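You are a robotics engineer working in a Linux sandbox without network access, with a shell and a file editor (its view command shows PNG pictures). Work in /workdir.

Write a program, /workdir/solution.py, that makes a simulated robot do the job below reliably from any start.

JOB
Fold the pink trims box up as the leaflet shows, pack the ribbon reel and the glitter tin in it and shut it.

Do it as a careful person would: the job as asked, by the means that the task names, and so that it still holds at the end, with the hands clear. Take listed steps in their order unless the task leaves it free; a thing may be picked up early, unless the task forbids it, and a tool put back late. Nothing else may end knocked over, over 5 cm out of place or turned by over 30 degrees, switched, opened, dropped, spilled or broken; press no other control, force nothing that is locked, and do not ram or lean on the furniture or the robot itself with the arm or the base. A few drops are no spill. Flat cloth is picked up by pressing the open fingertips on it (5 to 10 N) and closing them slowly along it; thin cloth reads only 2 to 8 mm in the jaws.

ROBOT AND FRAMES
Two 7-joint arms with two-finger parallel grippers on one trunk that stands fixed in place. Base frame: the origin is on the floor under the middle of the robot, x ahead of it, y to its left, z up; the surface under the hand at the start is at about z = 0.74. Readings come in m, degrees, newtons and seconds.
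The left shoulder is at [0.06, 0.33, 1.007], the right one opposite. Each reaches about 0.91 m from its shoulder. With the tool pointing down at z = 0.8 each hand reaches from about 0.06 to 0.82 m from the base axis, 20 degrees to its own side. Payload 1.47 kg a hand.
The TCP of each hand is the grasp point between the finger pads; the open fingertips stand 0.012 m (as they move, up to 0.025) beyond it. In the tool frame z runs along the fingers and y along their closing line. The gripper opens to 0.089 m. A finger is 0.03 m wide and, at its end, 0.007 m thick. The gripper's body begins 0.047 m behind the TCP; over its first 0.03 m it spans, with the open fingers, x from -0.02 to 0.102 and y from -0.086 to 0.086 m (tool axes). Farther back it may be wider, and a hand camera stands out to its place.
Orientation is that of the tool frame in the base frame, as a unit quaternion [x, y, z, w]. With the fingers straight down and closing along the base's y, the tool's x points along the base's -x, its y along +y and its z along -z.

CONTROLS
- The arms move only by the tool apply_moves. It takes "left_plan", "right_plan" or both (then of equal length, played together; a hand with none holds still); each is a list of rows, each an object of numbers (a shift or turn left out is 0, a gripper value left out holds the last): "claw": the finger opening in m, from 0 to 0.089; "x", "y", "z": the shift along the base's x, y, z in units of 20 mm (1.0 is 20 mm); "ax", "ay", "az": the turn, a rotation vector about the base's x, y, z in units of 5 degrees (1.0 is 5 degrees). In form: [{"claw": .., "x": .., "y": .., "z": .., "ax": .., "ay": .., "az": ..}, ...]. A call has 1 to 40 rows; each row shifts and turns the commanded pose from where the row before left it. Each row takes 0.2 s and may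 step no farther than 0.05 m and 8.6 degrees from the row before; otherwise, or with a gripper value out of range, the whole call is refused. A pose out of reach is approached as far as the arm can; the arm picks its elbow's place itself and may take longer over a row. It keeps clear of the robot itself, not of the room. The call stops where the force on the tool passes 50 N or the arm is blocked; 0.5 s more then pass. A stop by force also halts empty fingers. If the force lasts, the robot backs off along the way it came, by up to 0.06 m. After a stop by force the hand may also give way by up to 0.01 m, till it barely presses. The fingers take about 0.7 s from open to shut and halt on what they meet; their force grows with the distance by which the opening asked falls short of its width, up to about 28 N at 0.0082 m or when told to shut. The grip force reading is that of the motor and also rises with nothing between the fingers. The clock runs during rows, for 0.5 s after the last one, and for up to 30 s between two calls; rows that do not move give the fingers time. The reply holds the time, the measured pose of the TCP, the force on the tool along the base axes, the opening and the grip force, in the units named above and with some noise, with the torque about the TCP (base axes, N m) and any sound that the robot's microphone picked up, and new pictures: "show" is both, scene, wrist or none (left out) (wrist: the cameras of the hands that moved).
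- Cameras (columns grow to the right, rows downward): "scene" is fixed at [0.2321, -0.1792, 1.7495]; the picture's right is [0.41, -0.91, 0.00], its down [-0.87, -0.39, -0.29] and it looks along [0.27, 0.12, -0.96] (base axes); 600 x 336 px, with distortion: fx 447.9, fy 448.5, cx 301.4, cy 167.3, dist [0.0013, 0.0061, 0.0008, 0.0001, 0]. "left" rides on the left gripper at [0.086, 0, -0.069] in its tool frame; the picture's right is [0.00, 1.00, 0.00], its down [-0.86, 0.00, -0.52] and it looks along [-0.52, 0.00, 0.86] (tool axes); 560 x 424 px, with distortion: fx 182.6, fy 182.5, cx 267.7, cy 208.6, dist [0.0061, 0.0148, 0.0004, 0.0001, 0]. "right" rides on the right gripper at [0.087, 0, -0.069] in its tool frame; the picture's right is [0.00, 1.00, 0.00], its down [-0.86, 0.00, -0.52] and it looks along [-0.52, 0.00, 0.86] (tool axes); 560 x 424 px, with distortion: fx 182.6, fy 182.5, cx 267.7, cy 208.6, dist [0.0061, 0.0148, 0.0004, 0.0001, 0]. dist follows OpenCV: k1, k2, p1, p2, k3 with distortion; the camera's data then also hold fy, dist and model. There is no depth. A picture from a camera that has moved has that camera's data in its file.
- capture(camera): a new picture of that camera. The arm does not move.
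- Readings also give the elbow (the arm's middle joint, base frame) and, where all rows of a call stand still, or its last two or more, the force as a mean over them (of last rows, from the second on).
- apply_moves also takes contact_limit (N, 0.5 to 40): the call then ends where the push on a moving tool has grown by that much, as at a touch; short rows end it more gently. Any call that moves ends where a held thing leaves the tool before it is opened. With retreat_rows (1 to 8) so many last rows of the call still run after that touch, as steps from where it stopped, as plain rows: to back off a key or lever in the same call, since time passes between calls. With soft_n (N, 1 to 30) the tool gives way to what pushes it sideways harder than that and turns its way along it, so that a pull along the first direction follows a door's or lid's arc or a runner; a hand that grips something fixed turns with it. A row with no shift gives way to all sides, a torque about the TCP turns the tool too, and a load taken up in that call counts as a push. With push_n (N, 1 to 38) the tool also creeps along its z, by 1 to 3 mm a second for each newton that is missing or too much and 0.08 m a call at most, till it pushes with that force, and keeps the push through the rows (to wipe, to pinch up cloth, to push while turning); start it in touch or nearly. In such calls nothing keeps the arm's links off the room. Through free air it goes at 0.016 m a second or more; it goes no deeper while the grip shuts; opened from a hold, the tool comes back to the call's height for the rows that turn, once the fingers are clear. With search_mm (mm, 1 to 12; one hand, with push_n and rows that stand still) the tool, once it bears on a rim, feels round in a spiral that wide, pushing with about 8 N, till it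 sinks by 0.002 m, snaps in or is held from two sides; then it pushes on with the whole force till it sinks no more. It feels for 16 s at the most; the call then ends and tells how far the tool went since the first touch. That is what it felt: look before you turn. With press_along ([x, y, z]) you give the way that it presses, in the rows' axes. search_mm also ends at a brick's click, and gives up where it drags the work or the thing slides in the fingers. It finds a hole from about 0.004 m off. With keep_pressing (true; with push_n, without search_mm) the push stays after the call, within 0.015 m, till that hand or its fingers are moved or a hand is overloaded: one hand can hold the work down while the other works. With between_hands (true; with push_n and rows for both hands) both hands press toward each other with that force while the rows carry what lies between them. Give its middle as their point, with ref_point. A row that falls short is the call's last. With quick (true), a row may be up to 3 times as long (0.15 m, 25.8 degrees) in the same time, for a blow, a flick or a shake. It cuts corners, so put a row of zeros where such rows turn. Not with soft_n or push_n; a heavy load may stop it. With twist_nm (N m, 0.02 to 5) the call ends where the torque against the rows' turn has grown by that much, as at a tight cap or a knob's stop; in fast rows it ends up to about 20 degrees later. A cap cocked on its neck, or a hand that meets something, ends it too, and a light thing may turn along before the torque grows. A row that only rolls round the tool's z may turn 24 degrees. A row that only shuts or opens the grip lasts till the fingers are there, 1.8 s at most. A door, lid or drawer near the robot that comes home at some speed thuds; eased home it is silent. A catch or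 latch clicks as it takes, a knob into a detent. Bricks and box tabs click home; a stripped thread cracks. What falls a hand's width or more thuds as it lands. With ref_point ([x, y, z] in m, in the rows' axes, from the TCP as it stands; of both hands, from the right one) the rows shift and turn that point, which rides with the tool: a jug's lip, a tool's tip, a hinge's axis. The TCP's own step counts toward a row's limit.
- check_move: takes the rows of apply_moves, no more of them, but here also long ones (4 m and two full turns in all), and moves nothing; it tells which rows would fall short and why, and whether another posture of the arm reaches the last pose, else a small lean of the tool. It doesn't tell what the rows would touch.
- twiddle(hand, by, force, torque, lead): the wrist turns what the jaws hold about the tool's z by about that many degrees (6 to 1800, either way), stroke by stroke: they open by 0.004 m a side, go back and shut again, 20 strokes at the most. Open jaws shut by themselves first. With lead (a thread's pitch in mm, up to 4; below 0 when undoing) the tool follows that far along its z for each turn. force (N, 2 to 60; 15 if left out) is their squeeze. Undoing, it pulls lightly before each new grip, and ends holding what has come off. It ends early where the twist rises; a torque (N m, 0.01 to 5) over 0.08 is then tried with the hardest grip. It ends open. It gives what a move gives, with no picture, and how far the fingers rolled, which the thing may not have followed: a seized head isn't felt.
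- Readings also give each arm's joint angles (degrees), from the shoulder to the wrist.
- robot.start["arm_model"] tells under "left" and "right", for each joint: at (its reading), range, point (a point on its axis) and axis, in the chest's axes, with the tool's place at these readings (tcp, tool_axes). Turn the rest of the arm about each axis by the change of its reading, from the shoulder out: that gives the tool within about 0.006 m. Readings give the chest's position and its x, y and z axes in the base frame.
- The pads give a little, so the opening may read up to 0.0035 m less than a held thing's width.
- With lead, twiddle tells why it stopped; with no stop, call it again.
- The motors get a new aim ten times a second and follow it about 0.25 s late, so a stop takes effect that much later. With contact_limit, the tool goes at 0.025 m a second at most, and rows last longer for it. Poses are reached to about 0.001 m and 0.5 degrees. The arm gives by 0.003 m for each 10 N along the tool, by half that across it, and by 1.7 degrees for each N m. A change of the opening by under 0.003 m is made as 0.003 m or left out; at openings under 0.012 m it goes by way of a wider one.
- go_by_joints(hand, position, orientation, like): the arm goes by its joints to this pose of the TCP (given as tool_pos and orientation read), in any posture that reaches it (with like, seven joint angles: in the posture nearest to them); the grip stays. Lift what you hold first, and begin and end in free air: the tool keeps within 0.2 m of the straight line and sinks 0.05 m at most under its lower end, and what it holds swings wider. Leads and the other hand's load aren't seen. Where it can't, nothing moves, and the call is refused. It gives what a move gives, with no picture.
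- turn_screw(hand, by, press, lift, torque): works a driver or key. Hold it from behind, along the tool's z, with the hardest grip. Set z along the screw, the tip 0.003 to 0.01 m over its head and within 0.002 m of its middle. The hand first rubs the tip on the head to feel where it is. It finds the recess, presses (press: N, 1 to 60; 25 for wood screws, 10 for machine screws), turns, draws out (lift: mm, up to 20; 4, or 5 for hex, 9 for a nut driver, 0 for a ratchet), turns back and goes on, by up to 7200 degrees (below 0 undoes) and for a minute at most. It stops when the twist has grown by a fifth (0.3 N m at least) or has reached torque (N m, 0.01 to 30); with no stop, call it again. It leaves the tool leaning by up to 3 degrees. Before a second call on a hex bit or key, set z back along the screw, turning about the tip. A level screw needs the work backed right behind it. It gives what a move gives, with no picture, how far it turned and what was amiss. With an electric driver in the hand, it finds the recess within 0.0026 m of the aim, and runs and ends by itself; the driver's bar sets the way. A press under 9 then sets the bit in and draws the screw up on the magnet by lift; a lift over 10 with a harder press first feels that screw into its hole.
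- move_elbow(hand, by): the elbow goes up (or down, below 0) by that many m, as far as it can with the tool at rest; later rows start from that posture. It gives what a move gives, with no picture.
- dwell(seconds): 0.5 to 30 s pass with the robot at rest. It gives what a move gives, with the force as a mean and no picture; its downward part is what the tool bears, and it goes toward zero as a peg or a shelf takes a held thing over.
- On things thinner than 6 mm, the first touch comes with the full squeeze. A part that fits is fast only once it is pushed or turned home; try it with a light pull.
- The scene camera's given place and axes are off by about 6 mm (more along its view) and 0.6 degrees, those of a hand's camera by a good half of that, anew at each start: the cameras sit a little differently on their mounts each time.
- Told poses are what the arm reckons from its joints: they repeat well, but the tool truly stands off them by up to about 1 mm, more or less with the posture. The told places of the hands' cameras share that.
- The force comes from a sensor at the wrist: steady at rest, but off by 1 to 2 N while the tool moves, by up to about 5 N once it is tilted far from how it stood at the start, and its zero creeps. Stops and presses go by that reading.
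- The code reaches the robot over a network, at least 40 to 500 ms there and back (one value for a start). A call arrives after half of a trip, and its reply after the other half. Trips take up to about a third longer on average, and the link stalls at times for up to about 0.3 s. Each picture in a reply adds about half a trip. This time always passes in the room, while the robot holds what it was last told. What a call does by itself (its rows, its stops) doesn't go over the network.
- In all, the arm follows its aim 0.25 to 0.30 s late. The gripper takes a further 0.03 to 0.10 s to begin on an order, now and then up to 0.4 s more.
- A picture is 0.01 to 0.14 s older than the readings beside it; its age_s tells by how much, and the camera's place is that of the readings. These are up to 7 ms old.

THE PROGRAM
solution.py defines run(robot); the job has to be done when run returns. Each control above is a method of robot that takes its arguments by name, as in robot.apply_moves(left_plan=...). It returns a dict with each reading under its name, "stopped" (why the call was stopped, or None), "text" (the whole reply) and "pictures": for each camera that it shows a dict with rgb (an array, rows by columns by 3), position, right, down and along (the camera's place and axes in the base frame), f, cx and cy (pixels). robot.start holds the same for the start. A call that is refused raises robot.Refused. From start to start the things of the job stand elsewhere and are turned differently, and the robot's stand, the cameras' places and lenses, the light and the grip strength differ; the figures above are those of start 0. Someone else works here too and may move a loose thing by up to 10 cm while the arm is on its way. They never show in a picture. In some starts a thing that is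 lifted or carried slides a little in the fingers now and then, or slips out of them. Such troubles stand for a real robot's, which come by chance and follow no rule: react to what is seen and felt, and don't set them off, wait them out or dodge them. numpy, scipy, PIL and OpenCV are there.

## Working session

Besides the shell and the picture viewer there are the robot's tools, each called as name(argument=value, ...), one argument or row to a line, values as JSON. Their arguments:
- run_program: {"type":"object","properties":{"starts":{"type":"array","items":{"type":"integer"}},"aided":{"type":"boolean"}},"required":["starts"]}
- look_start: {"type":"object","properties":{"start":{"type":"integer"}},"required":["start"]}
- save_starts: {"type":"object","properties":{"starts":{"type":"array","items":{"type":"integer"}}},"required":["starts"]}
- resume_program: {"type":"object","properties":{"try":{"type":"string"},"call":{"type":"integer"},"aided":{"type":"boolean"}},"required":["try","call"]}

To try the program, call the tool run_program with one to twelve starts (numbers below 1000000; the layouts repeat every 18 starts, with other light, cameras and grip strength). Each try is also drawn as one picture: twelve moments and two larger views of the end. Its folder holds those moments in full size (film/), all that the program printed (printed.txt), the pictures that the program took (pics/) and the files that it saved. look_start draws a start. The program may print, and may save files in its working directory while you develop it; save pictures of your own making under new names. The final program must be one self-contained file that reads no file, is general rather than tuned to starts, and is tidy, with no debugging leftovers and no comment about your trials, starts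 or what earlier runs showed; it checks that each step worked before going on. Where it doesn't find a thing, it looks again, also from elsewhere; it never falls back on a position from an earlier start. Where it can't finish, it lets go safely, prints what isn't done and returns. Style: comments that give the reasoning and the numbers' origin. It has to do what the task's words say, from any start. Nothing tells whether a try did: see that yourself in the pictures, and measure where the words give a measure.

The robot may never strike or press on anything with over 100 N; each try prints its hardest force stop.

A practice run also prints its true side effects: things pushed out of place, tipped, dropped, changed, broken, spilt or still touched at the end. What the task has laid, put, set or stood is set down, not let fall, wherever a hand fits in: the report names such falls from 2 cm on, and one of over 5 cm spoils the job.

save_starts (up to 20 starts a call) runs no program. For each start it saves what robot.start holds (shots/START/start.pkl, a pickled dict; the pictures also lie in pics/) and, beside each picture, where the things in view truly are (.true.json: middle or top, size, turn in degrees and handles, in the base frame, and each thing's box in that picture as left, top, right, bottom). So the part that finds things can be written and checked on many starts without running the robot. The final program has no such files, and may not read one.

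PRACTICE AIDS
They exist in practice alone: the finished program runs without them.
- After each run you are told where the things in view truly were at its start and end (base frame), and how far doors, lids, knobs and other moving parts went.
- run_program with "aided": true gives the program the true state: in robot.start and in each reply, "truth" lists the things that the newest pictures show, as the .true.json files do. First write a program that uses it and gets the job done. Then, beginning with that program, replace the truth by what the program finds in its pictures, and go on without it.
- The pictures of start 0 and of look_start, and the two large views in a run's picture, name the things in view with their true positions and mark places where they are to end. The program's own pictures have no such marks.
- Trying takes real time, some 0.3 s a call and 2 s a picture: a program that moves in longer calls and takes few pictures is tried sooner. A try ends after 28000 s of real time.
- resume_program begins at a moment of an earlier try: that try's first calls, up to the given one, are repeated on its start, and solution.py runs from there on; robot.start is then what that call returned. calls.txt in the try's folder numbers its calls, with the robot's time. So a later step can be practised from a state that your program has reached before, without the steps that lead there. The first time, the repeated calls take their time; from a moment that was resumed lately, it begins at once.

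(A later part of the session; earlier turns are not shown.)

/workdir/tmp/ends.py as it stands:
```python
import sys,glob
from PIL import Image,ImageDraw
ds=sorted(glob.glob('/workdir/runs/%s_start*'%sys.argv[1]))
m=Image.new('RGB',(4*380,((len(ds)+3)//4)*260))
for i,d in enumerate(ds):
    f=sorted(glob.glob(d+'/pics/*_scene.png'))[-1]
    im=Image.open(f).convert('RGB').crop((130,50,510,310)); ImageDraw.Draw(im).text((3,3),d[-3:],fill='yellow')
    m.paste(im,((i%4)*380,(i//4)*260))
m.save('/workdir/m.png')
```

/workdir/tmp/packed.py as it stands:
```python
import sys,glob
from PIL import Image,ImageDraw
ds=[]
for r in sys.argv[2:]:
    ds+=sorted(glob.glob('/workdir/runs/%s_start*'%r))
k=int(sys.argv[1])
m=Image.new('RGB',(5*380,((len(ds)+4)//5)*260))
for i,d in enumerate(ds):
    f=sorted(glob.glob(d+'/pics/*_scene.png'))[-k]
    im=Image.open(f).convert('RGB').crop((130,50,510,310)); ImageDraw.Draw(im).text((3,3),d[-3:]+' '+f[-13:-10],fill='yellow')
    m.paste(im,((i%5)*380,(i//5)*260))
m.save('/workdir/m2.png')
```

View /workdir/m3.png

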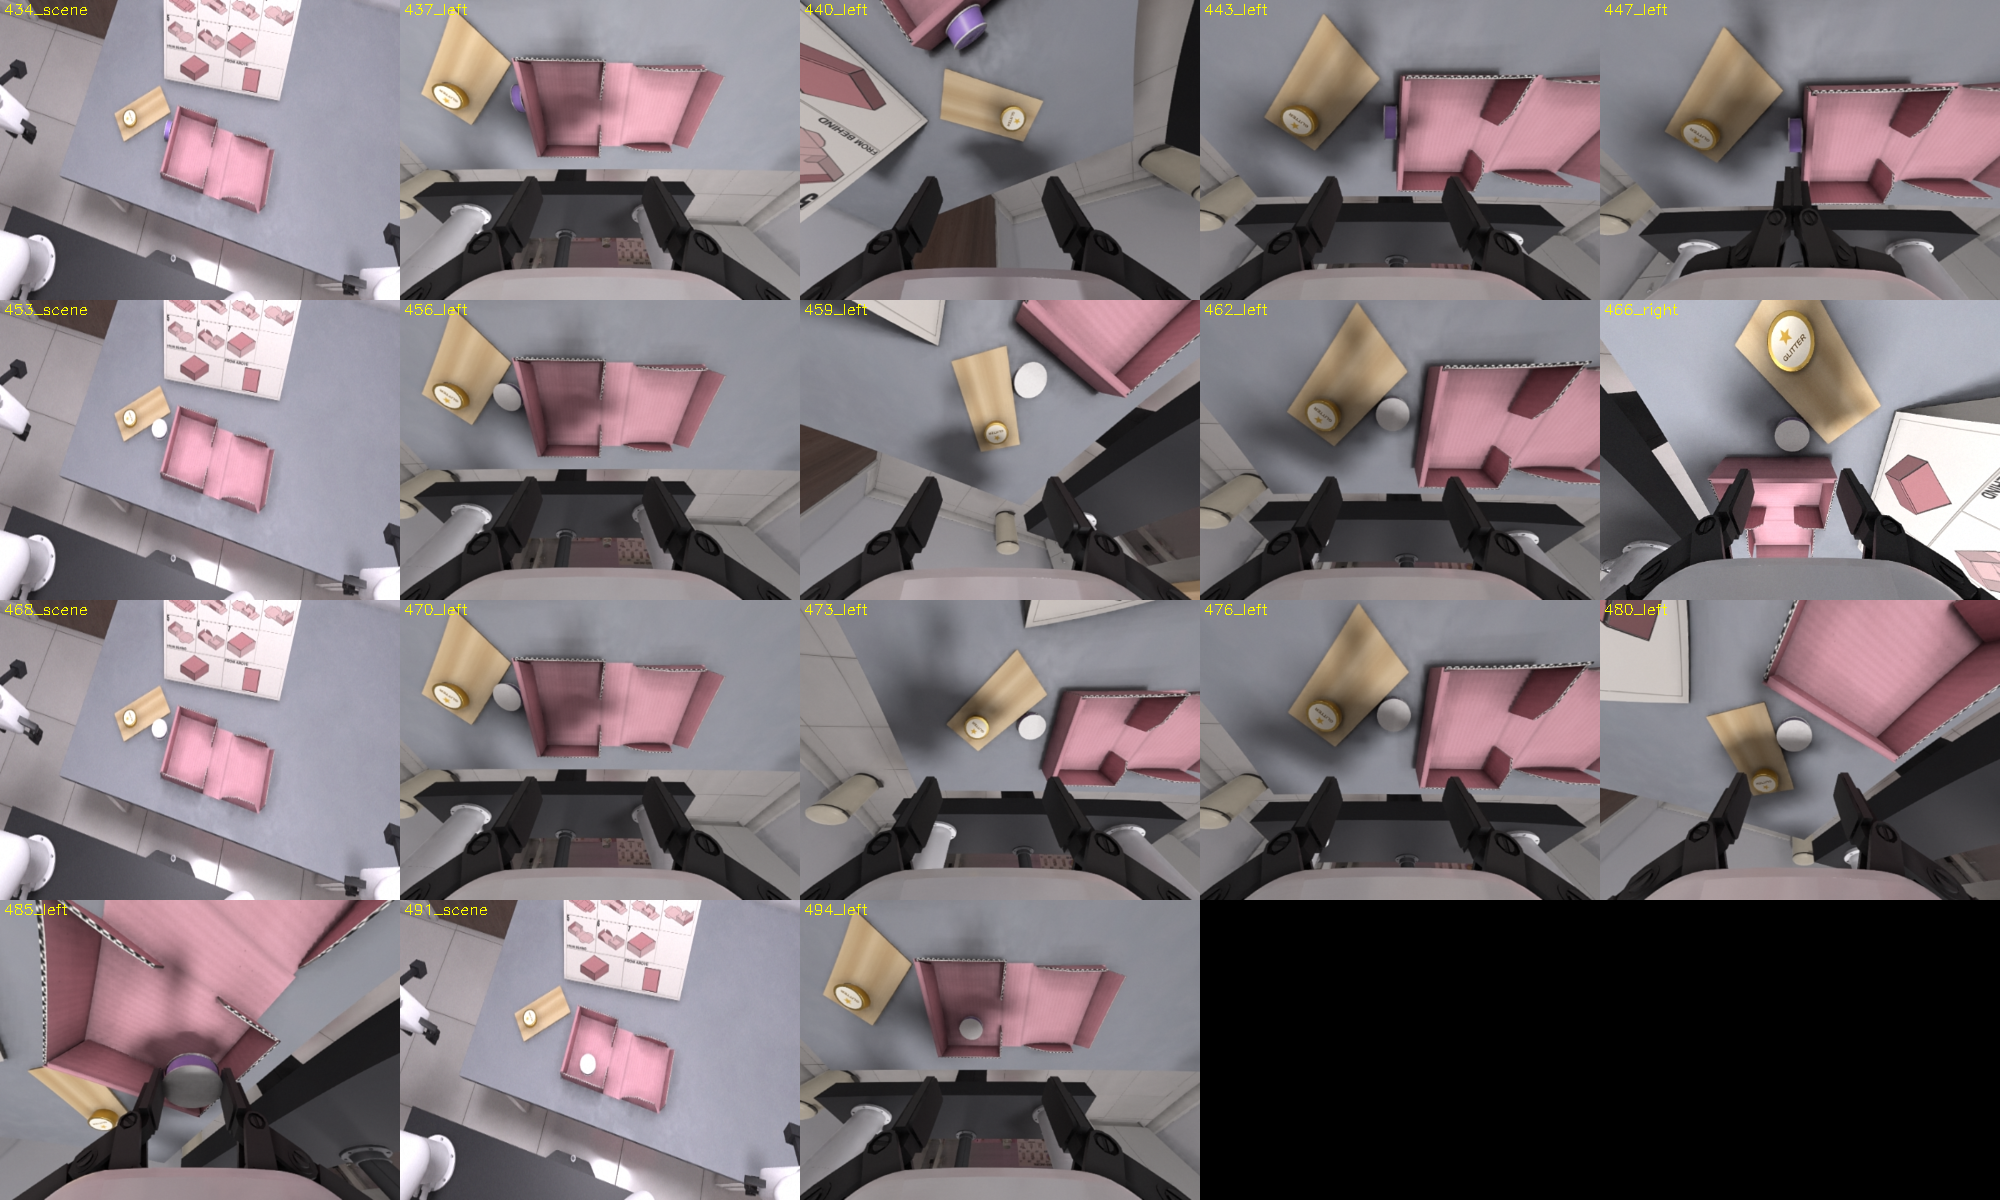

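run_program(
  starts=[573,574,575,576,577,578,579,580,581],
  aided=false,
)

```text
start 573: the program ran to its end; ended at 1111 s after 449 calls; force stops 0; side effects: none; picture: runs/122_start573/film.png
truly, at the start (base frame, m): pink trims box middle [0.506, -0.178, 0.741], turned 147.0 degrees; ribbon reel middle [0.537, 0.198, 0.755], turned 134.0 degrees; pink trims box inside top [0.505, -0.18, 0.743], turned 147.0 degrees; glitter tin middle [0.473, 0.135, 0.754], turned 134.0 degrees; pink trims box right back ear middle [0.354, -0.195, 0.741], turned to 0.0 degrees (shut 90.0, open 0.0); pink trims box back wall middle [0.452, -0.26, 0.741], turned to -0.0 degrees (shut 90.0, open 0.0); pink trims box right side middle [0.407, -0.113, 0.741], turned to -0.0 degrees (shut 90.0, open 0.0); ribbon board middle [0.505, 0.167, 0.743], turned 134.0 degrees; pink trims box right lid wing middle [0.31, -0.282, 0.741], turned to 0.0 degrees (shut 90.0, open 0.0); pink trims box lid middle [0.401, -0.338, 0.741], turned to 0.0 degrees (shut 90.0, open 0.0); pink trims box right front ear middle [0.461, -0.032, 0.741], turned to -0.0 degrees (shut 90.0, open 0.0); pink trims box front wall middle [0.56, -0.096, 0.741], turned to -0.0 degrees (shut 90.0, open 0.0); pink trims box left back ear middle [0.551, -0.324, 0.741], turned to 0.0 degrees (shut 90.0, open 0.0); pink trims box left side middle [0.605, -0.243, 0.741], turned to -0.0 degrees (shut 90.0, open 0.0); pink trims box wall top middle [0.576, -0.071, 0.741], turned to -0.0 degrees (shut 90.0, open 0.0); pink trims box left lid wing middle [0.489, -0.399, 0.741], turned to 0.0 degrees (shut 90.0, open 0.0)
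truly, at the end (base frame, m): ribbon board middle [0.505, 0.167, 0.743], turned 134.0 degrees; pink trims box wall top middle [0.506, 0.008, 0.795], turned to 82.1 degrees (shut 90.0, open 0.0); pink trims box front wall middle [0.506, 0.011, 0.768], turned to 89.5 degrees (shut 90.0, open 0.0)
truly, parts that move: pink trims box right back ear turns from 90 (shut) to 0 (open) degrees: 0 at the start, 0 to 162 on the way, 91.7 at the end; pink trims box back wall turns from 90 (shut) to 0 (open) degrees: -0 at the start, -0.3 to 90.6 on the way, 87.9 at the end; pink trims box right side turns from 90 (shut) to 0 (open) degrees: -0 at the start, -0 to 125.5 on the way, 89.8 at the end; pink trims box right lid wing turns from 90 (shut) to 0 (open) degrees: 0 at the start, 0 to 172 on the way, 98.9 at the end; pink trims box lid turns from 90 (shut) to 0 (open) degrees: 0 at the start, -0.1 to 93.7 on the way, 93.7 at the end; pink trims box right front ear turns from 90 (shut) to 0 (open) degrees: -0 at the start, -0 to 144.4 on the way, 89.6 at the end; pink trims box front wall turns from 90 (shut) to 0 (open) degrees: -0 at the start, -0 to 89.9 on the way, 89.5 at the end; pink trims box left back ear turns from 90 (shut) to 0 (open) degrees: 0 at the start, 0 to 161.3 on the way, 91.7 at the end
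The box is folded, packed and shut.

start 574: the program ran to its end; ended at 1163 s after 498 calls; force stops 0; side effects: none; picture: runs/122_start574/film.png
truly, at the start (base frame, m): pink trims box middle [0.576, -0.258, 0.741], turned -178.0 degrees; ribbon reel middle [0.553, 0.108, 0.755], turned -177.0 degrees; pink trims box inside top [0.576, -0.26, 0.743], turned -178.0 degrees; glitter tin middle [0.558, 0.018, 0.754], turned -177.0 degrees; ribbon board middle [0.556, 0.063, 0.743], turned -177.0 degrees; pink trims box right side middle [0.458, -0.261, 0.741], turned to -0.0 degrees (shut 90.0, open 0.0); pink trims box right back ear middle [0.461, -0.359, 0.741], turned to 0.0 degrees (shut 90.0, open 0.0); pink trims box inner wall middle [0.571, -0.1, 0.741], turned to -0.0 degrees (shut 90.0, open 0.0); pink trims box right front ear middle [0.455, -0.164, 0.741], turned to -0.0 degrees (shut 90.0, open 0.0); pink trims box wall top middle [0.572, -0.13, 0.741], turned to -0.0 degrees (shut 90.0, open 0.0); pink trims box back wall middle [0.579, -0.356, 0.741], turned to -0.0 degrees (shut 90.0, open 0.0); pink trims box front wall middle [0.573, -0.16, 0.741], turned to -0.0 degrees (shut 90.0, open 0.0); pink trims box right lid wing middle [0.475, -0.455, 0.741], turned to 0.0 degrees (shut 90.0, open 0.0); pink trims box lid middle [0.582, -0.449, 0.741], turned to 0.0 degrees (shut 90.0, open 0.0); pink trims box left side middle [0.694, -0.254, 0.741], turned to -0.0 degrees (shut 90.0, open 0.0); pink trims box left back ear middle [0.697, -0.352, 0.741], turned to 0.0 degrees (shut 90.0, open 0.0)
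truly, at the end (base frame, m): pink trims box middle [0.577, -0.204, 0.741], turned 180.0 degrees
truly, parts that move: pink trims box right side turns from 90 (shut) to 0 (open) degrees: -0 at the start, -0 to 128.2 on the way, 89.6 at the end; pink trims box right back ear turns from 90 (shut) to 0 (open) degrees: 0 at the start, 0 to 161.9 on the way, 90.5 at the end; pink trims box inner wall turns from 90 (shut) to 0 (open) degrees: -0 at the start, -0 to 109 on the way, 97.5 at the end; pink trims box right front ear turns from 90 (shut) to 0 (open) degrees: -0 at the start, -0 to 141.9 on the way, 89.6 at the end; pink trims box wall top turns from 90 (shut) to 0 (open) degrees: -0 at the start, -0 to 97.6 on the way, 81.7 at the end; pink trims box back wall turns from 90 (shut) to 0 (open) degrees: -0 at the start, -0.2 to 90.5 on the way, 87.8 at the end; pink trims box front wall turns from 90 (shut) to 0 (open) degrees: -0 at the start, -0 to 89.9 on the way, 89.5 at the end; pink trims box right lid wing turns from 90 (shut) to 0 (open) degrees: 0 at the start, 0 to 172 on the way, 98.4 at the end
The box is folded, packed and shut.

start 575: the program ran to its end; ended at 1122 s after 465 calls; force stops 0; side effects: none; picture: runs/122_start575/film.png
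truly, at the start (base frame, m): pink trims box middle [0.339, -0.089, 0.741], turned 174.0 degrees; ribbon reel middle [0.481, 0.186, 0.755], turned 104.0 degrees; pink trims box inside top [0.339, -0.09, 0.743], turned 174.0 degrees; glitter tin middle [0.393, 0.165, 0.754], turned 104.0 degrees; pink trims box left side middle [0.457, -0.101, 0.741], turned to -0.0 degrees (shut 90.0, open 0.0); pink trims box left front ear middle [0.467, -0.004, 0.741], turned to -0.0 degrees (shut 90.0, open 0.0); pink trims box left back ear middle [0.446, -0.198, 0.741], turned to 0.0 degrees (shut 90.0, open 0.0); pink trims box front wall middle [0.349, 0.009, 0.741], turned to -0.0 degrees (shut 90.0, open 0.0); pink trims box back wall middle [0.329, -0.186, 0.741], turned to -0.0 degrees (shut 90.0, open 0.0); pink trims box wall top middle [0.353, 0.039, 0.741], turned to -0.0 degrees (shut 90.0, open 0.0); pink trims box inner wall middle [0.356, 0.068, 0.741], turned to -0.0 degrees (shut 90.0, open 0.0); pink trims box left lid wing middle [0.425, -0.293, 0.741], turned to 0.0 degrees (shut 90.0, open 0.0); trims box leaflet middle [0.72, -0.001, 0.873], turned -75.0 degrees; ribbon board middle [0.437, 0.175, 0.743], turned 104.0 degrees; pink trims box lid middle [0.319, -0.279, 0.741], turned to 0.0 degrees (shut 90.0, open 0.0); pink trims box right side middle [0.222, -0.076, 0.741], turned to -0.0 degrees (shut 90.0, open 0.0)
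truly, at the end (base frame, m): ribbon board middle [0.437, 0.175, 0.743], turned 104.0 degrees; pink trims box wall top middle [0.416, -0.016, 0.795], turned to 83.4 degrees (shut 90.0, open 0.0); pink trims box front wall middle [0.416, -0.012, 0.768], turned to 89.5 degrees (shut 90.0, open 0.0); pink trims box inner wall middle [0.416, -0.019, 0.769], turned to 95.7 degrees (shut 90.0, open 0.0)
truly, parts that move: pink trims box left side turns from 90 (shut) to 0 (open) degrees: -0 at the start, -0 to 131 on the way, 89.6 at the end; pink trims box left front ear turns from 90 (shut) to 0 (open) degrees: -0 at the start, -0 to 136.2 on the way, 89.6 at the end; pink trims box left back ear turns from 90 (shut) to 0 (open) degrees: 0 at the start, 0 to 160 on the way, 89.5 at the end; pink trims box front wall turns from 90 (shut) to 0 (open) degrees: -0 at the start, -0 to 90.3 on the way, 89.5 at the end; pink trims box back wall turns from 90 (shut) to 0 (open) degrees: -0 at the start, -0.5 to 90.5 on the way, 87.8 at the end; pink trims box wall top turns from 90 (shut) to 0 (open) degrees: -0 at the start, -0 to 98.1 on the way, 83.4 at the end; pink trims box inner wall turns from 90 (shut) to 0 (open) degrees: -0 at the start, -0 to 108.8 on the way, 95.7 at the end; pink trims box left lid wing turns from 90 (shut) to 0 (open) degrees: 0 at the start, 0 to 172 on the way, 98.9 at the end
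The box is folded, packed and shut.

start 576: the program ran to its end; ended at 988 s after 448 calls; force stops 0; side effects: none; picture: runs/122_start576/film.png
truly, at the start (base frame, m): pink trims box middle [0.537, -0.191, 0.741], turned 168.0 degrees; ribbon reel middle [0.443, 0.145, 0.755], turned -130.0 degrees; pink trims box inside top [0.536, -0.193, 0.743], turned 168.0 degrees; glitter tin middle [0.512, 0.087, 0.754], turned -130.0 degrees; ribbon board middle [0.477, 0.116, 0.743], turned -130.0 degrees; pink trims box back wall middle [0.516, -0.287, 0.741], turned to -0.0 degrees (shut 90.0, open 0.0); pink trims box lid middle [0.496, -0.378, 0.741], turned to 0.0 degrees (shut 90.0, open 0.0); pink trims box left back ear middle [0.631, -0.312, 0.741], turned to 0.0 degrees (shut 90.0, open 0.0); pink trims box right front ear middle [0.442, -0.071, 0.741], turned to -0.0 degrees (shut 90.0, open 0.0); pink trims box left lid wing middle [0.6, -0.404, 0.741], turned to 0.0 degrees (shut 90.0, open 0.0); pink trims box inner wall middle [0.57, -0.037, 0.741], turned to -0.0 degrees (shut 90.0, open 0.0); pink trims box right back ear middle [0.401, -0.261, 0.741], turned to 0.0 degrees (shut 90.0, open 0.0); pink trims box right lid wing middle [0.391, -0.358, 0.741], turned to 0.0 degrees (shut 90.0, open 0.0); pink trims box lid flap middle [0.477, -0.465, 0.741], turned to 0.0 degrees (shut 90.0, open 0.0); pink trims box wall top middle [0.564, -0.066, 0.741], turned to -0.0 degrees (shut 90.0, open 0.0); pink trims box left side middle [0.652, -0.216, 0.741], turned to -0.0 degrees (shut 90.0, open 0.0)
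truly, at the end (base frame, m): ribbon board middle [0.477, 0.116, 0.743], turned -130.0 degrees
truly, parts that move: pink trims box back wall turns from 90 (shut) to 0 (open) degrees: -0 at the start, -0.2 to 90.5 on the way, 87.8 at the end; pink trims box lid turns from 90 (shut) to 0 (open) degrees: 0 at the start, -0.1 to 95 on the way, 95 at the end; pink trims box left back ear turns from 90 (shut) to 0 (open) degrees: 0 at the start, 0 to 159.3 on the way, 89.5 at the end; pink trims box right front ear turns from 90 (shut) to 0 (open) degrees: -0 at the start, -0 to 137.5 on the way, 89.6 at the end; pink trims box left lid wing turns from 90 (shut) to 0 (open) degrees: 0 at the start, 0 to 172 on the way, 98.2 at the end; pink trims box inner wall turns from 90 (shut) to 0 (open) degrees: -0 at the start, -0 to 108.6 on the way, 96.5 at the end; pink trims box right back ear turns from 90 (shut) to 0 (open) degrees: 0 at the start, 0 to 161 on the way, 89.5 at the end; pink trims box right lid wing turns from 90 (shut) to 0 (open) degrees: 0 at the start, 0 to 172 on the way, 98.2 at the end
The box is folded, packed and shut.

start 577: the program ran to its end; ended at 1166 s after 448 calls; force stops 0; side effects: none; picture: runs/122_start577/film.png
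truly, at the start (base frame, m): pink trims box middle [0.593, -0.159, 0.741], turned 144.0 degrees; ribbon reel middle [0.617, 0.14, 0.755], turned 53.0 degrees; pink trims box inside top [0.592, -0.16, 0.743], turned 144.0 degrees; glitter tin middle [0.545, 0.194, 0.754], turned 53.0 degrees; pink trims box left back ear middle [0.632, -0.307, 0.741], turned to 0.0 degrees (shut 90.0, open 0.0); pink trims box left side middle [0.689, -0.228, 0.741], turned to -0.0 degrees (shut 90.0, open 0.0); pink trims box back wall middle [0.536, -0.238, 0.741], turned to -0.0 degrees (shut 90.0, open 0.0); pink trims box left lid wing middle [0.566, -0.379, 0.741], turned to 0.0 degrees (shut 90.0, open 0.0); pink trims box left front ear middle [0.746, -0.149, 0.741], turned to -0.0 degrees (shut 90.0, open 0.0); pink trims box lid middle [0.481, -0.314, 0.741], turned to -0.0 degrees (shut 90.0, open 0.0); pink trims box front wall middle [0.651, -0.079, 0.741], turned to -0.0 degrees (shut 90.0, open 0.0); trims box leaflet middle [0.881, -0.214, 0.873], turned -91.0 degrees; pink trims box wall top middle [0.669, -0.055, 0.741], turned to -0.0 degrees (shut 90.0, open 0.0); pink trims box right back ear middle [0.441, -0.169, 0.741], turned to 0.0 degrees (shut 90.0, open 0.0); pink trims box right side middle [0.498, -0.089, 0.741], turned to -0.0 degrees (shut 90.0, open 0.0); ribbon board middle [0.581, 0.167, 0.743], turned 53.0 degrees
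truly, at the end (base frame, m): ribbon board middle [0.581, 0.167, 0.743], turned 53.0 degrees; pink trims box wall top middle [0.561, 0.04, 0.795], turned to 81.5 degrees (shut 90.0, open 0.0)
truly, parts that move: pink trims box left back ear turns from 90 (shut) to 0 (open) degrees: 0 at the start, 0 to 159.7 on the way, 89.5 at the end; pink trims box left side turns from 90 (shut) to 0 (open) degrees: -0 at the start, -0 to 130.4 on the way, 89.7 at the end; pink trims box back wall turns from 90 (shut) to 0 (open) degrees: -0 at the start, -0.2 to 90.6 on the way, 87.8 at the end; pink trims box left lid wing turns from 90 (shut) to 0 (open) degrees: 0 at the start, 0 to 172 on the way, 98.9 at the end; pink trims box left front ear turns from 90 (shut) to 0 (open) degrees: -0 at the start, -0 to 134.5 on the way, 89.6 at the end; pink trims box lid turns from 90 (shut) to 0 (open) degrees: -0 at the start, -0.1 to 94.7 on the way, 94.6 at the end; pink trims box front wall turns from 90 (shut) to 0 (open) degrees: -0 at the start, -0 to 90 on the way, 89.5 at the end; pink trims box wall top turns from 90 (shut) to 0 (open) degrees: -0 at the start, -0 to 97.8 on the way, 81.5 at the end
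The box is folded, packed and shut.

start 578: the program ran to its end; ended at 1064 s after 431 calls; force stops 0; side effects: none; picture: runs/122_start578/film.png
truly, at the start (base frame, m): pink trims box middle [0.459, -0.156, 0.741], turned 169.0 degrees; ribbon reel middle [0.476, 0.114, 0.755], turned -115.0 degrees; pink trims box inside top [0.458, -0.157, 0.743], turned 169.0 degrees; glitter tin middle [0.557, 0.076, 0.754], turned -115.0 degrees; pink trims box back wall middle [0.44, -0.252, 0.741], turned to -0.0 degrees (shut 90.0, open 0.0); pink trims box right back ear middle [0.325, -0.229, 0.741], turned to 0.0 degrees (shut 90.0, open 0.0); pink trims box lid middle [0.423, -0.343, 0.741], turned to 0.0 degrees (shut 90.0, open 0.0); pink trims box left back ear middle [0.556, -0.273, 0.741], turned to 0.0 degrees (shut 90.0, open 0.0); pink trims box right side middle [0.343, -0.133, 0.741], turned to -0.0 degrees (shut 90.0, open 0.0); pink trims box left side middle [0.575, -0.178, 0.741], turned to -0.0 degrees (shut 90.0, open 0.0); pink trims box right lid wing middle [0.317, -0.327, 0.741], turned to 0.0 degrees (shut 90.0, open 0.0); pink trims box left lid wing middle [0.528, -0.366, 0.741], turned to 0.0 degrees (shut 90.0, open 0.0); pink trims box front wall middle [0.477, -0.059, 0.741], turned to -0.0 degrees (shut 90.0, open 0.0); pink trims box wall top middle [0.483, -0.03, 0.741], turned to -0.0 degrees (shut 90.0, open 0.0); pink trims box right front ear middle [0.361, -0.038, 0.741], turned to -0.0 degrees (shut 90.0, open 0.0); pink trims box lid flap middle [0.407, -0.43, 0.741], turned to 0.0 degrees (shut 90.0, open 0.0)
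truly, at the end (base frame, m): pink trims box middle [0.46, -0.196, 0.741], turned -180.0 degrees; ribbon reel middle [0.424, -0.194, 0.752], turned -115.0 degrees; pink trims box inside top [0.46, -0.197, 0.743], turned -180.0 degrees; glitter tin middle [0.497, -0.193, 0.751], turned -115.0 degrees; pink trims box right back ear middle [0.398, -0.264, 0.768], turned to 89.5 degrees (shut 90.0, open 0.0); ribbon board middle [0.517, 0.095, 0.743], turned -115.0 degrees; pink trims box back wall middle [0.461, -0.268, 0.768], turned to 87.7 degrees (shut 90.0, open 0.0); pink trims box right lid wing middle [0.376, -0.201, 0.773], turned to 98.8 degrees (shut 90.0, open 0.0); pink trims box right side middle [0.369, -0.196, 0.768], turned to 89.6 degrees (shut 90.0, open 0.0)
truly, parts that move: pink trims box back wall turns from 90 (shut) to 0 (open) degrees: -0 at the start, -0.4 to 90.5 on the way, 87.7 at the end; pink trims box right back ear turns from 90 (shut) to 0 (open) degrees: 0 at the start, 0 to 158.6 on the way, 89.5 at the end; pink trims box lid turns from 90 (shut) to 0 (open) degrees: 0 at the start, -0.2 to 93.7 on the way, 93.7 at the end; pink trims box left back ear turns from 90 (shut) to 0 (open) degrees: 0 at the start, 0 to 160.6 on the way, 89.5 at the end; pink trims box right side turns from 90 (shut) to 0 (open) degrees: -0 at the start, -0 to 126.4 on the way, 89.6 at the end; pink trims box left side turns from 90 (shut) to 0 (open) degrees: -0 at the start, -0 to 131 on the way, 89.6 at the end; pink trims box right lid wing turns from 90 (shut) to 0 (open) degrees: 0 at the start, 0 to 172 on the way, 98.8 at the end; pink trims box left lid wing turns from 90 (shut) to 0 (open) degrees: 0 at the start, 0 to 172 on the way, 98.8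 at the end
The box is folded, packed and shut.

start 579: the program ran to its end; ended at 1012 s after 437 calls; force stops 0; side effects: none; picture: runs/122_start579/film.png
truly, at the start (base frame, m): pink trims box middle [0.529, -0.085, 0.741], turned -147.0 degrees; ribbon reel middle [0.619, 0.218, 0.755], turned 68.0 degrees; pink trims box inside top [0.53, -0.086, 0.743], turned -147.0 degrees; glitter tin middle [0.535, 0.252, 0.754], turned 68.0 degrees; ribbon board middle [0.577, 0.235, 0.743], turned 68.0 degrees; pink trims box right side middle [0.429, -0.149, 0.741], turned to -0.0 degrees (shut 90.0, open 0.0); pink trims box right back ear middle [0.482, -0.231, 0.741], turned to 0.0 degrees (shut 90.0, open 0.0); pink trims box right front ear middle [0.377, -0.066, 0.741], turned to -0.0 degrees (shut 90.0, open 0.0); pink trims box back wall middle [0.582, -0.168, 0.741], turned to -0.0 degrees (shut 90.0, open 0.0); pink trims box front wall middle [0.476, -0.002, 0.741], turned to -0.0 degrees (shut 90.0, open 0.0); pink trims box wall top middle [0.46, 0.023, 0.741], turned to -0.0 degrees (shut 90.0, open 0.0); pink trims box right lid wing middle [0.544, -0.306, 0.741], turned to 0.0 degrees (shut 90.0, open 0.0); pink trims box inner wall middle [0.444, 0.048, 0.741], turned to -0.0 degrees (shut 90.0, open 0.0); pink trims box lid middle [0.632, -0.246, 0.741], turned to 0.0 degrees (shut 90.0, open 0.0); pink trims box left front ear middle [0.575, 0.061, 0.741], turned to -0.0 degrees (shut 90.0, open 0.0); pink trims box left side middle [0.628, -0.021, 0.741], turned to -0.0 degrees (shut 90.0, open 0.0)
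truly, at the end (base frame, m): pink trims box wall top middle [0.502, 0.101, 0.795], turned to 82.1 degrees (shut 90.0, open 0.0); pink trims box front wall middle [0.501, 0.104, 0.768], turned to 89.5 degrees (shut 90.0, open 0.0); ribbon board middle [0.577, 0.235, 0.743], turned 68.0 degrees; pink trims box inner wall middle [0.503, 0.097, 0.769], turned to 97.0 degrees (shut 90.0, open 0.0); pink trims box right side middle [0.439, 0.006, 0.768], turned to 89.7 degrees (shut 90.0, open 0.0); pink trims box right lid wing middle [0.448, 0.004, 0.772], turned to 98.3 degrees (shut 90.0, open 0.0); pink trims box lid middle [0.528, 0.03, 0.791], turned to 94.8 degrees (shut 90.0, open 0.0)
truly, parts that move: pink trims box right side turns from 90 (shut) to 0 (open) degrees: -0 at the start, -0 to 129.4 on the way, 89.7 at the end; pink trims box right back ear turns from 90 (shut) to 0 (open) degrees: 0 at the start, 0 to 149.2 on the way, 89.5 at the end; pink trims box right front ear turns from 90 (shut) to 0 (open) degrees: -0 at the start, -0 to 136.4 on the way, 89.6 at the end; pink trims box back wall turns from 90 (shut) to 0 (open) degrees: -0 at the start, -1.1 to 90.5 on the way, 87.8 at the end; pink trims box front wall turns from 90 (shut) to 0 (open) degrees: -0 at the start, -0 to 90 on the way, 89.5 at the end; pink trims box wall top turns from 90 (shut) to 0 (open) degrees: -0 at the start, -0 to 97.5 on the way, 82.1 at the end; pink trims box right lid wing turns from 90 (shut) to 0 (open) degrees: 0 at the start, 0 to 172 on the way, 98.3 at the end; pink trims box inner wall turns from 90 (shut) to 0 (open) degrees: -0 at the start, -0 to 110.3 on the way, 97 at the end
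The box is folded, packed and shut.

start 580: the program ran to its end; ended at 1071 s after 476 calls; force stops 0; side effects: none; picture: runs/122_start580/film.png
truly, at the start (base frame, m): pink trims box middle [0.577, -0.284, 0.741], turned 177.0 degrees; ribbon reel middle [0.566, 0.013, 0.755], turned 99.0 degrees; pink trims box inside top [0.577, -0.286, 0.743], turned 177.0 degrees; glitter tin middle [0.477, -0.001, 0.754], turned 99.0 degrees; pink trims box right back ear middle [0.455, -0.376, 0.741], turned to 0.0 degrees (shut 90.0, open 0.0); pink trims box right side middle [0.459, -0.278, 0.741], turned to -0.0 degrees (shut 90.0, open 0.0); pink trims box right lid wing middle [0.461, -0.473, 0.741], turned to 0.0 degrees (shut 90.0, open 0.0); ribbon board middle [0.521, 0.006, 0.743], turned 99.0 degrees; pink trims box back wall middle [0.573, -0.382, 0.741], turned to -0.0 degrees (shut 90.0, open 0.0); pink trims box lid middle [0.568, -0.475, 0.741], turned to 0.0 degrees (shut 90.0, open 0.0); pink trims box right front ear middle [0.464, -0.181, 0.741], turned to -0.0 degrees (shut 90.0, open 0.0); pink trims box inner wall middle [0.585, -0.127, 0.741], turned to -0.0 degrees (shut 90.0, open 0.0); pink trims box lid flap middle [0.564, -0.564, 0.741], turned to 0.0 degrees (shut 90.0, open 0.0); pink trims box wall top middle [0.584, -0.156, 0.741], turned to -0.0 degrees (shut 90.0, open 0.0); pink trims box front wall middle [0.582, -0.186, 0.741], turned to -0.0 degrees (shut 90.0, open 0.0); pink trims box left back ear middle [0.691, -0.387, 0.741], turned to 0.0 degrees (shut 90.0, open 0.0)
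truly, at the end (base frame, m): pink trims box middle [0.532, -0.193, 0.741], turned 179.0 degrees
truly, parts that move: pink trims box right back ear turns from 90 (shut) to 0 (open) degrees: 0 at the start, 0 to 159.9 on the way, 90.3 at the end; pink trims box right side turns from 90 (shut) to 0 (open) degrees: -0 at the start, -0 to 126.7 on the way, 89.6 at the end; pink trims box right lid wing turns from 90 (shut) to 0 (open) degrees: 0 at the start, 0 to 172 on the way, 98.1 at the end; pink trims box back wall turns from 90 (shut) to 0 (open) degrees: -0 at the start, -0.3 to 90.5 on the way, 87.8 at the end; pink trims box lid turns from 90 (shut) to 0 (open) degrees: 0 at the start, -0.1 to 93.6 on the way, 93.6 at the end; pink trims box right front ear turns from 90 (shut) to 0 (open) degrees: -0 at the start, -0 to 137.3 on the way, 89.6 at the end; pink trims box inner wall turns from 90 (shut) to 0 (open) degrees: -0 at the start, -0 to 108.9 on the way, 97.3 at the end; pink trims box lid flap turns from 90 (shut) to 0 (open) degrees: 0 at the start, 0 to 131.2 on the way, 86.2 at the end
The box is folded, packed and shut.

start 581: the program ran to its end; ended at 1100 s after 449 calls; force stops 0; side effects: none; picture: runs/122_start581/film.png
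truly, at the start (base frame, m): pink trims box middle [0.46, -0.197, 0.741], turned -34.0 degrees; ribbon reel middle [0.433, 0.257, 0.755], turned -150.0 degrees; pink trims box inside top [0.461, -0.196, 0.743], turned -34.0 degrees; glitter tin middle [0.478, 0.179, 0.754], turned -150.0 degrees; ribbon board middle [0.456, 0.218, 0.743], turned -150.0 degrees; pink trims box left side middle [0.362, -0.131, 0.741], turned to -0.0 degrees (shut 90.0, open 0.0); pink trims box front wall middle [0.405, -0.278, 0.741], turned to -0.0 degrees (shut 90.0, open 0.0); pink trims box back wall middle [0.515, -0.116, 0.741], turned to -0.0 degrees (shut 90.0, open 0.0); pink trims box left front ear middle [0.308, -0.212, 0.741], turned to -0.0 degrees (shut 90.0, open 0.0); pink trims box left back ear middle [0.417, -0.05, 0.741], turned to 0.0 degrees (shut 90.0, open 0.0); pink trims box wall top middle [0.388, -0.303, 0.741], turned to -0.0 degrees (shut 90.0, open 0.0); pink trims box right side middle [0.558, -0.263, 0.741], turned to -0.0 degrees (shut 90.0, open 0.0); pink trims box inner wall middle [0.372, -0.328, 0.741], turned to 0.0 degrees (shut 90.0, open 0.0); pink trims box right front ear middle [0.503, -0.344, 0.741], turned to -0.0 degrees (shut 90.0, open 0.0); pink trims box right back ear middle [0.613, -0.182, 0.741], turned to 0.0 degrees (shut 90.0, open 0.0); pink trims box lid flap middle [0.617, 0.035, 0.741], turned to 0.0 degrees (shut 90.0, open 0.0)
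truly, at the end (base frame, m): pink trims box middle [0.451, -0.114, 0.741], turned -39.0 degrees; pink trims box inside top [0.452, -0.113, 0.743], turned -39.0 degrees; ribbon board middle [0.456, 0.218, 0.743], turned -150.0 degrees
truly, parts that move: pink trims box left side turns from 90 (shut) to 0 (open) degrees: -0 at the start, -0 to 124 on the way, 89.7 at the end; pink trims box front wall turns from 90 (shut) to 0 (open) degrees: -0 at the start, -0 to 89.9 on the way, 89.5 at the end; pink trims box back wall turns from 90 (shut) to 0 (open) degrees: -0 at the start, -0.1 to 90.6 on the way, 87.9 at the end; pink trims box left front ear turns from 90 (shut) to 0 (open) degrees: -0 at the start, -0 to 142.8 on the way, 89.6 at the end; pink trims box left back ear turns from 90 (shut) to 0 (open) degrees: 0 at the start, 0 to 161.6 on the way, 90.5 at the end; pink trims box wall top turns from 90 (shut) to 0 (open) degrees: -0 at the start, -0 to 97.4 on the way, 82.1 at the end; pink trims box right side turns from 90 (shut) to 0 (open) degrees: -0 at the start, -0 to 131.6 on the way, 89.7 at the end; pink trims box inner wall turns from 90 (shut) to 0 (open) degrees: 0 at the start, 0 to 108.4 on the way, 97.1 at the end
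The box is folded, packed and shut.
```

```bash
cd /workdir; cmp solution.py tmp/final_120.py && echo same; python tmp/ends.py 122; python tmp/packed.py 3 122
```

```text
same
```

View /workdir/m.png

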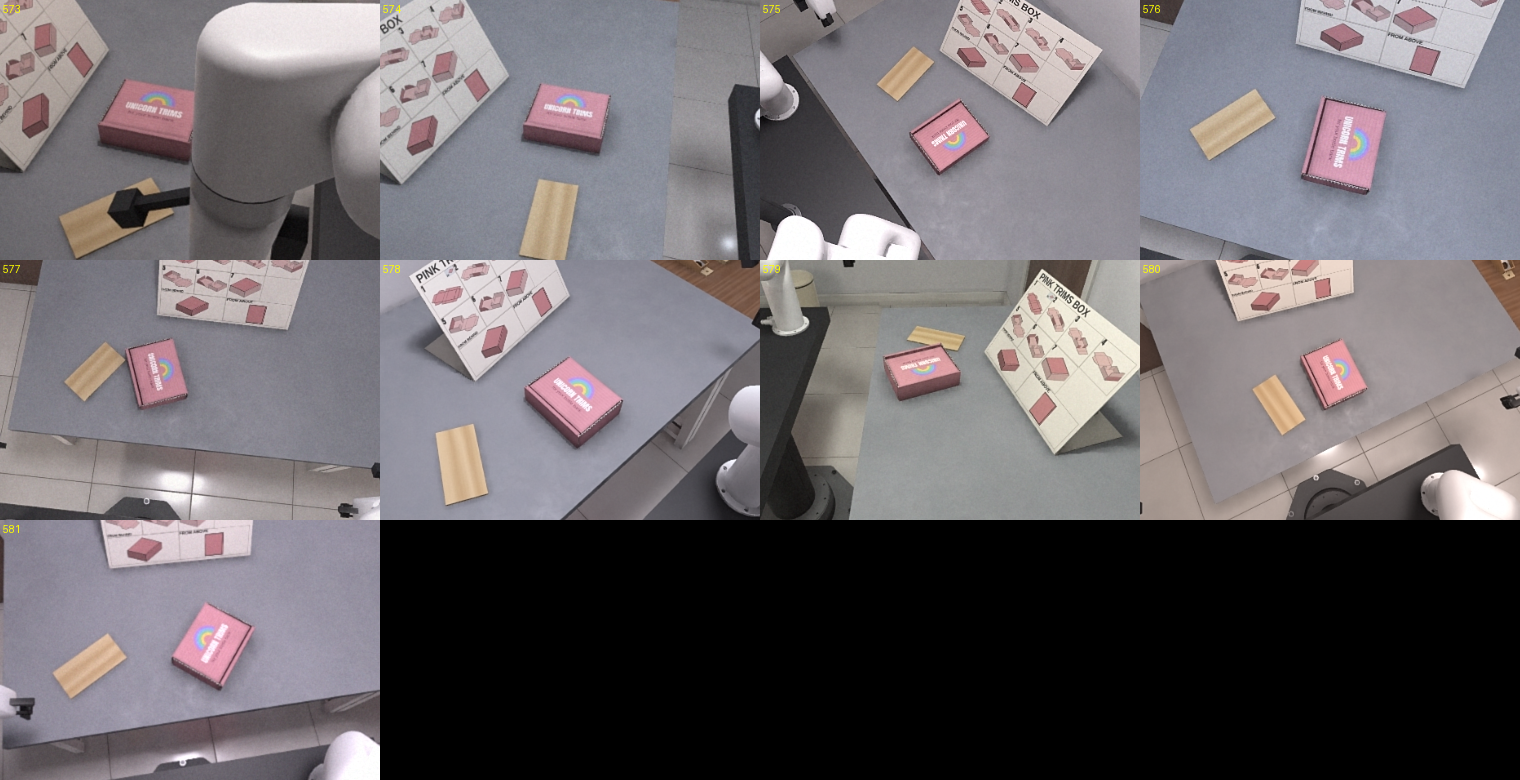

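View /workdir/m2.png

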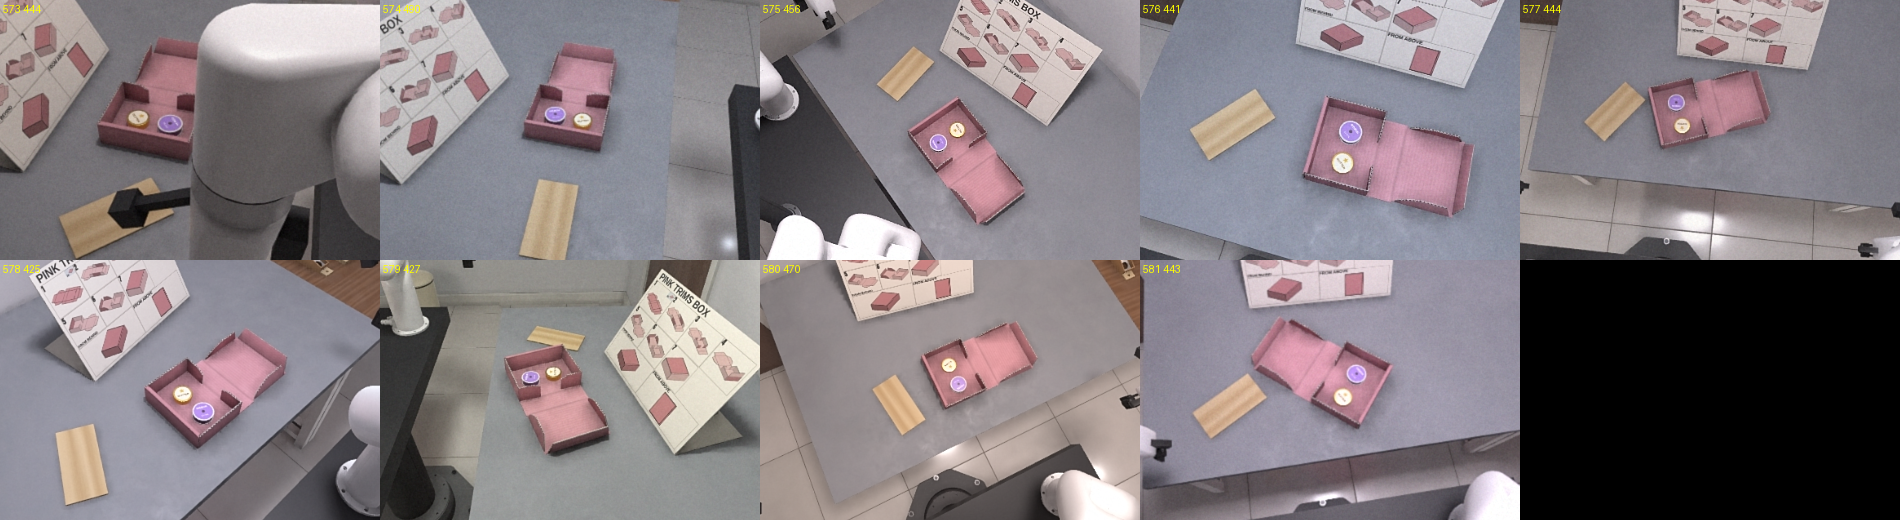

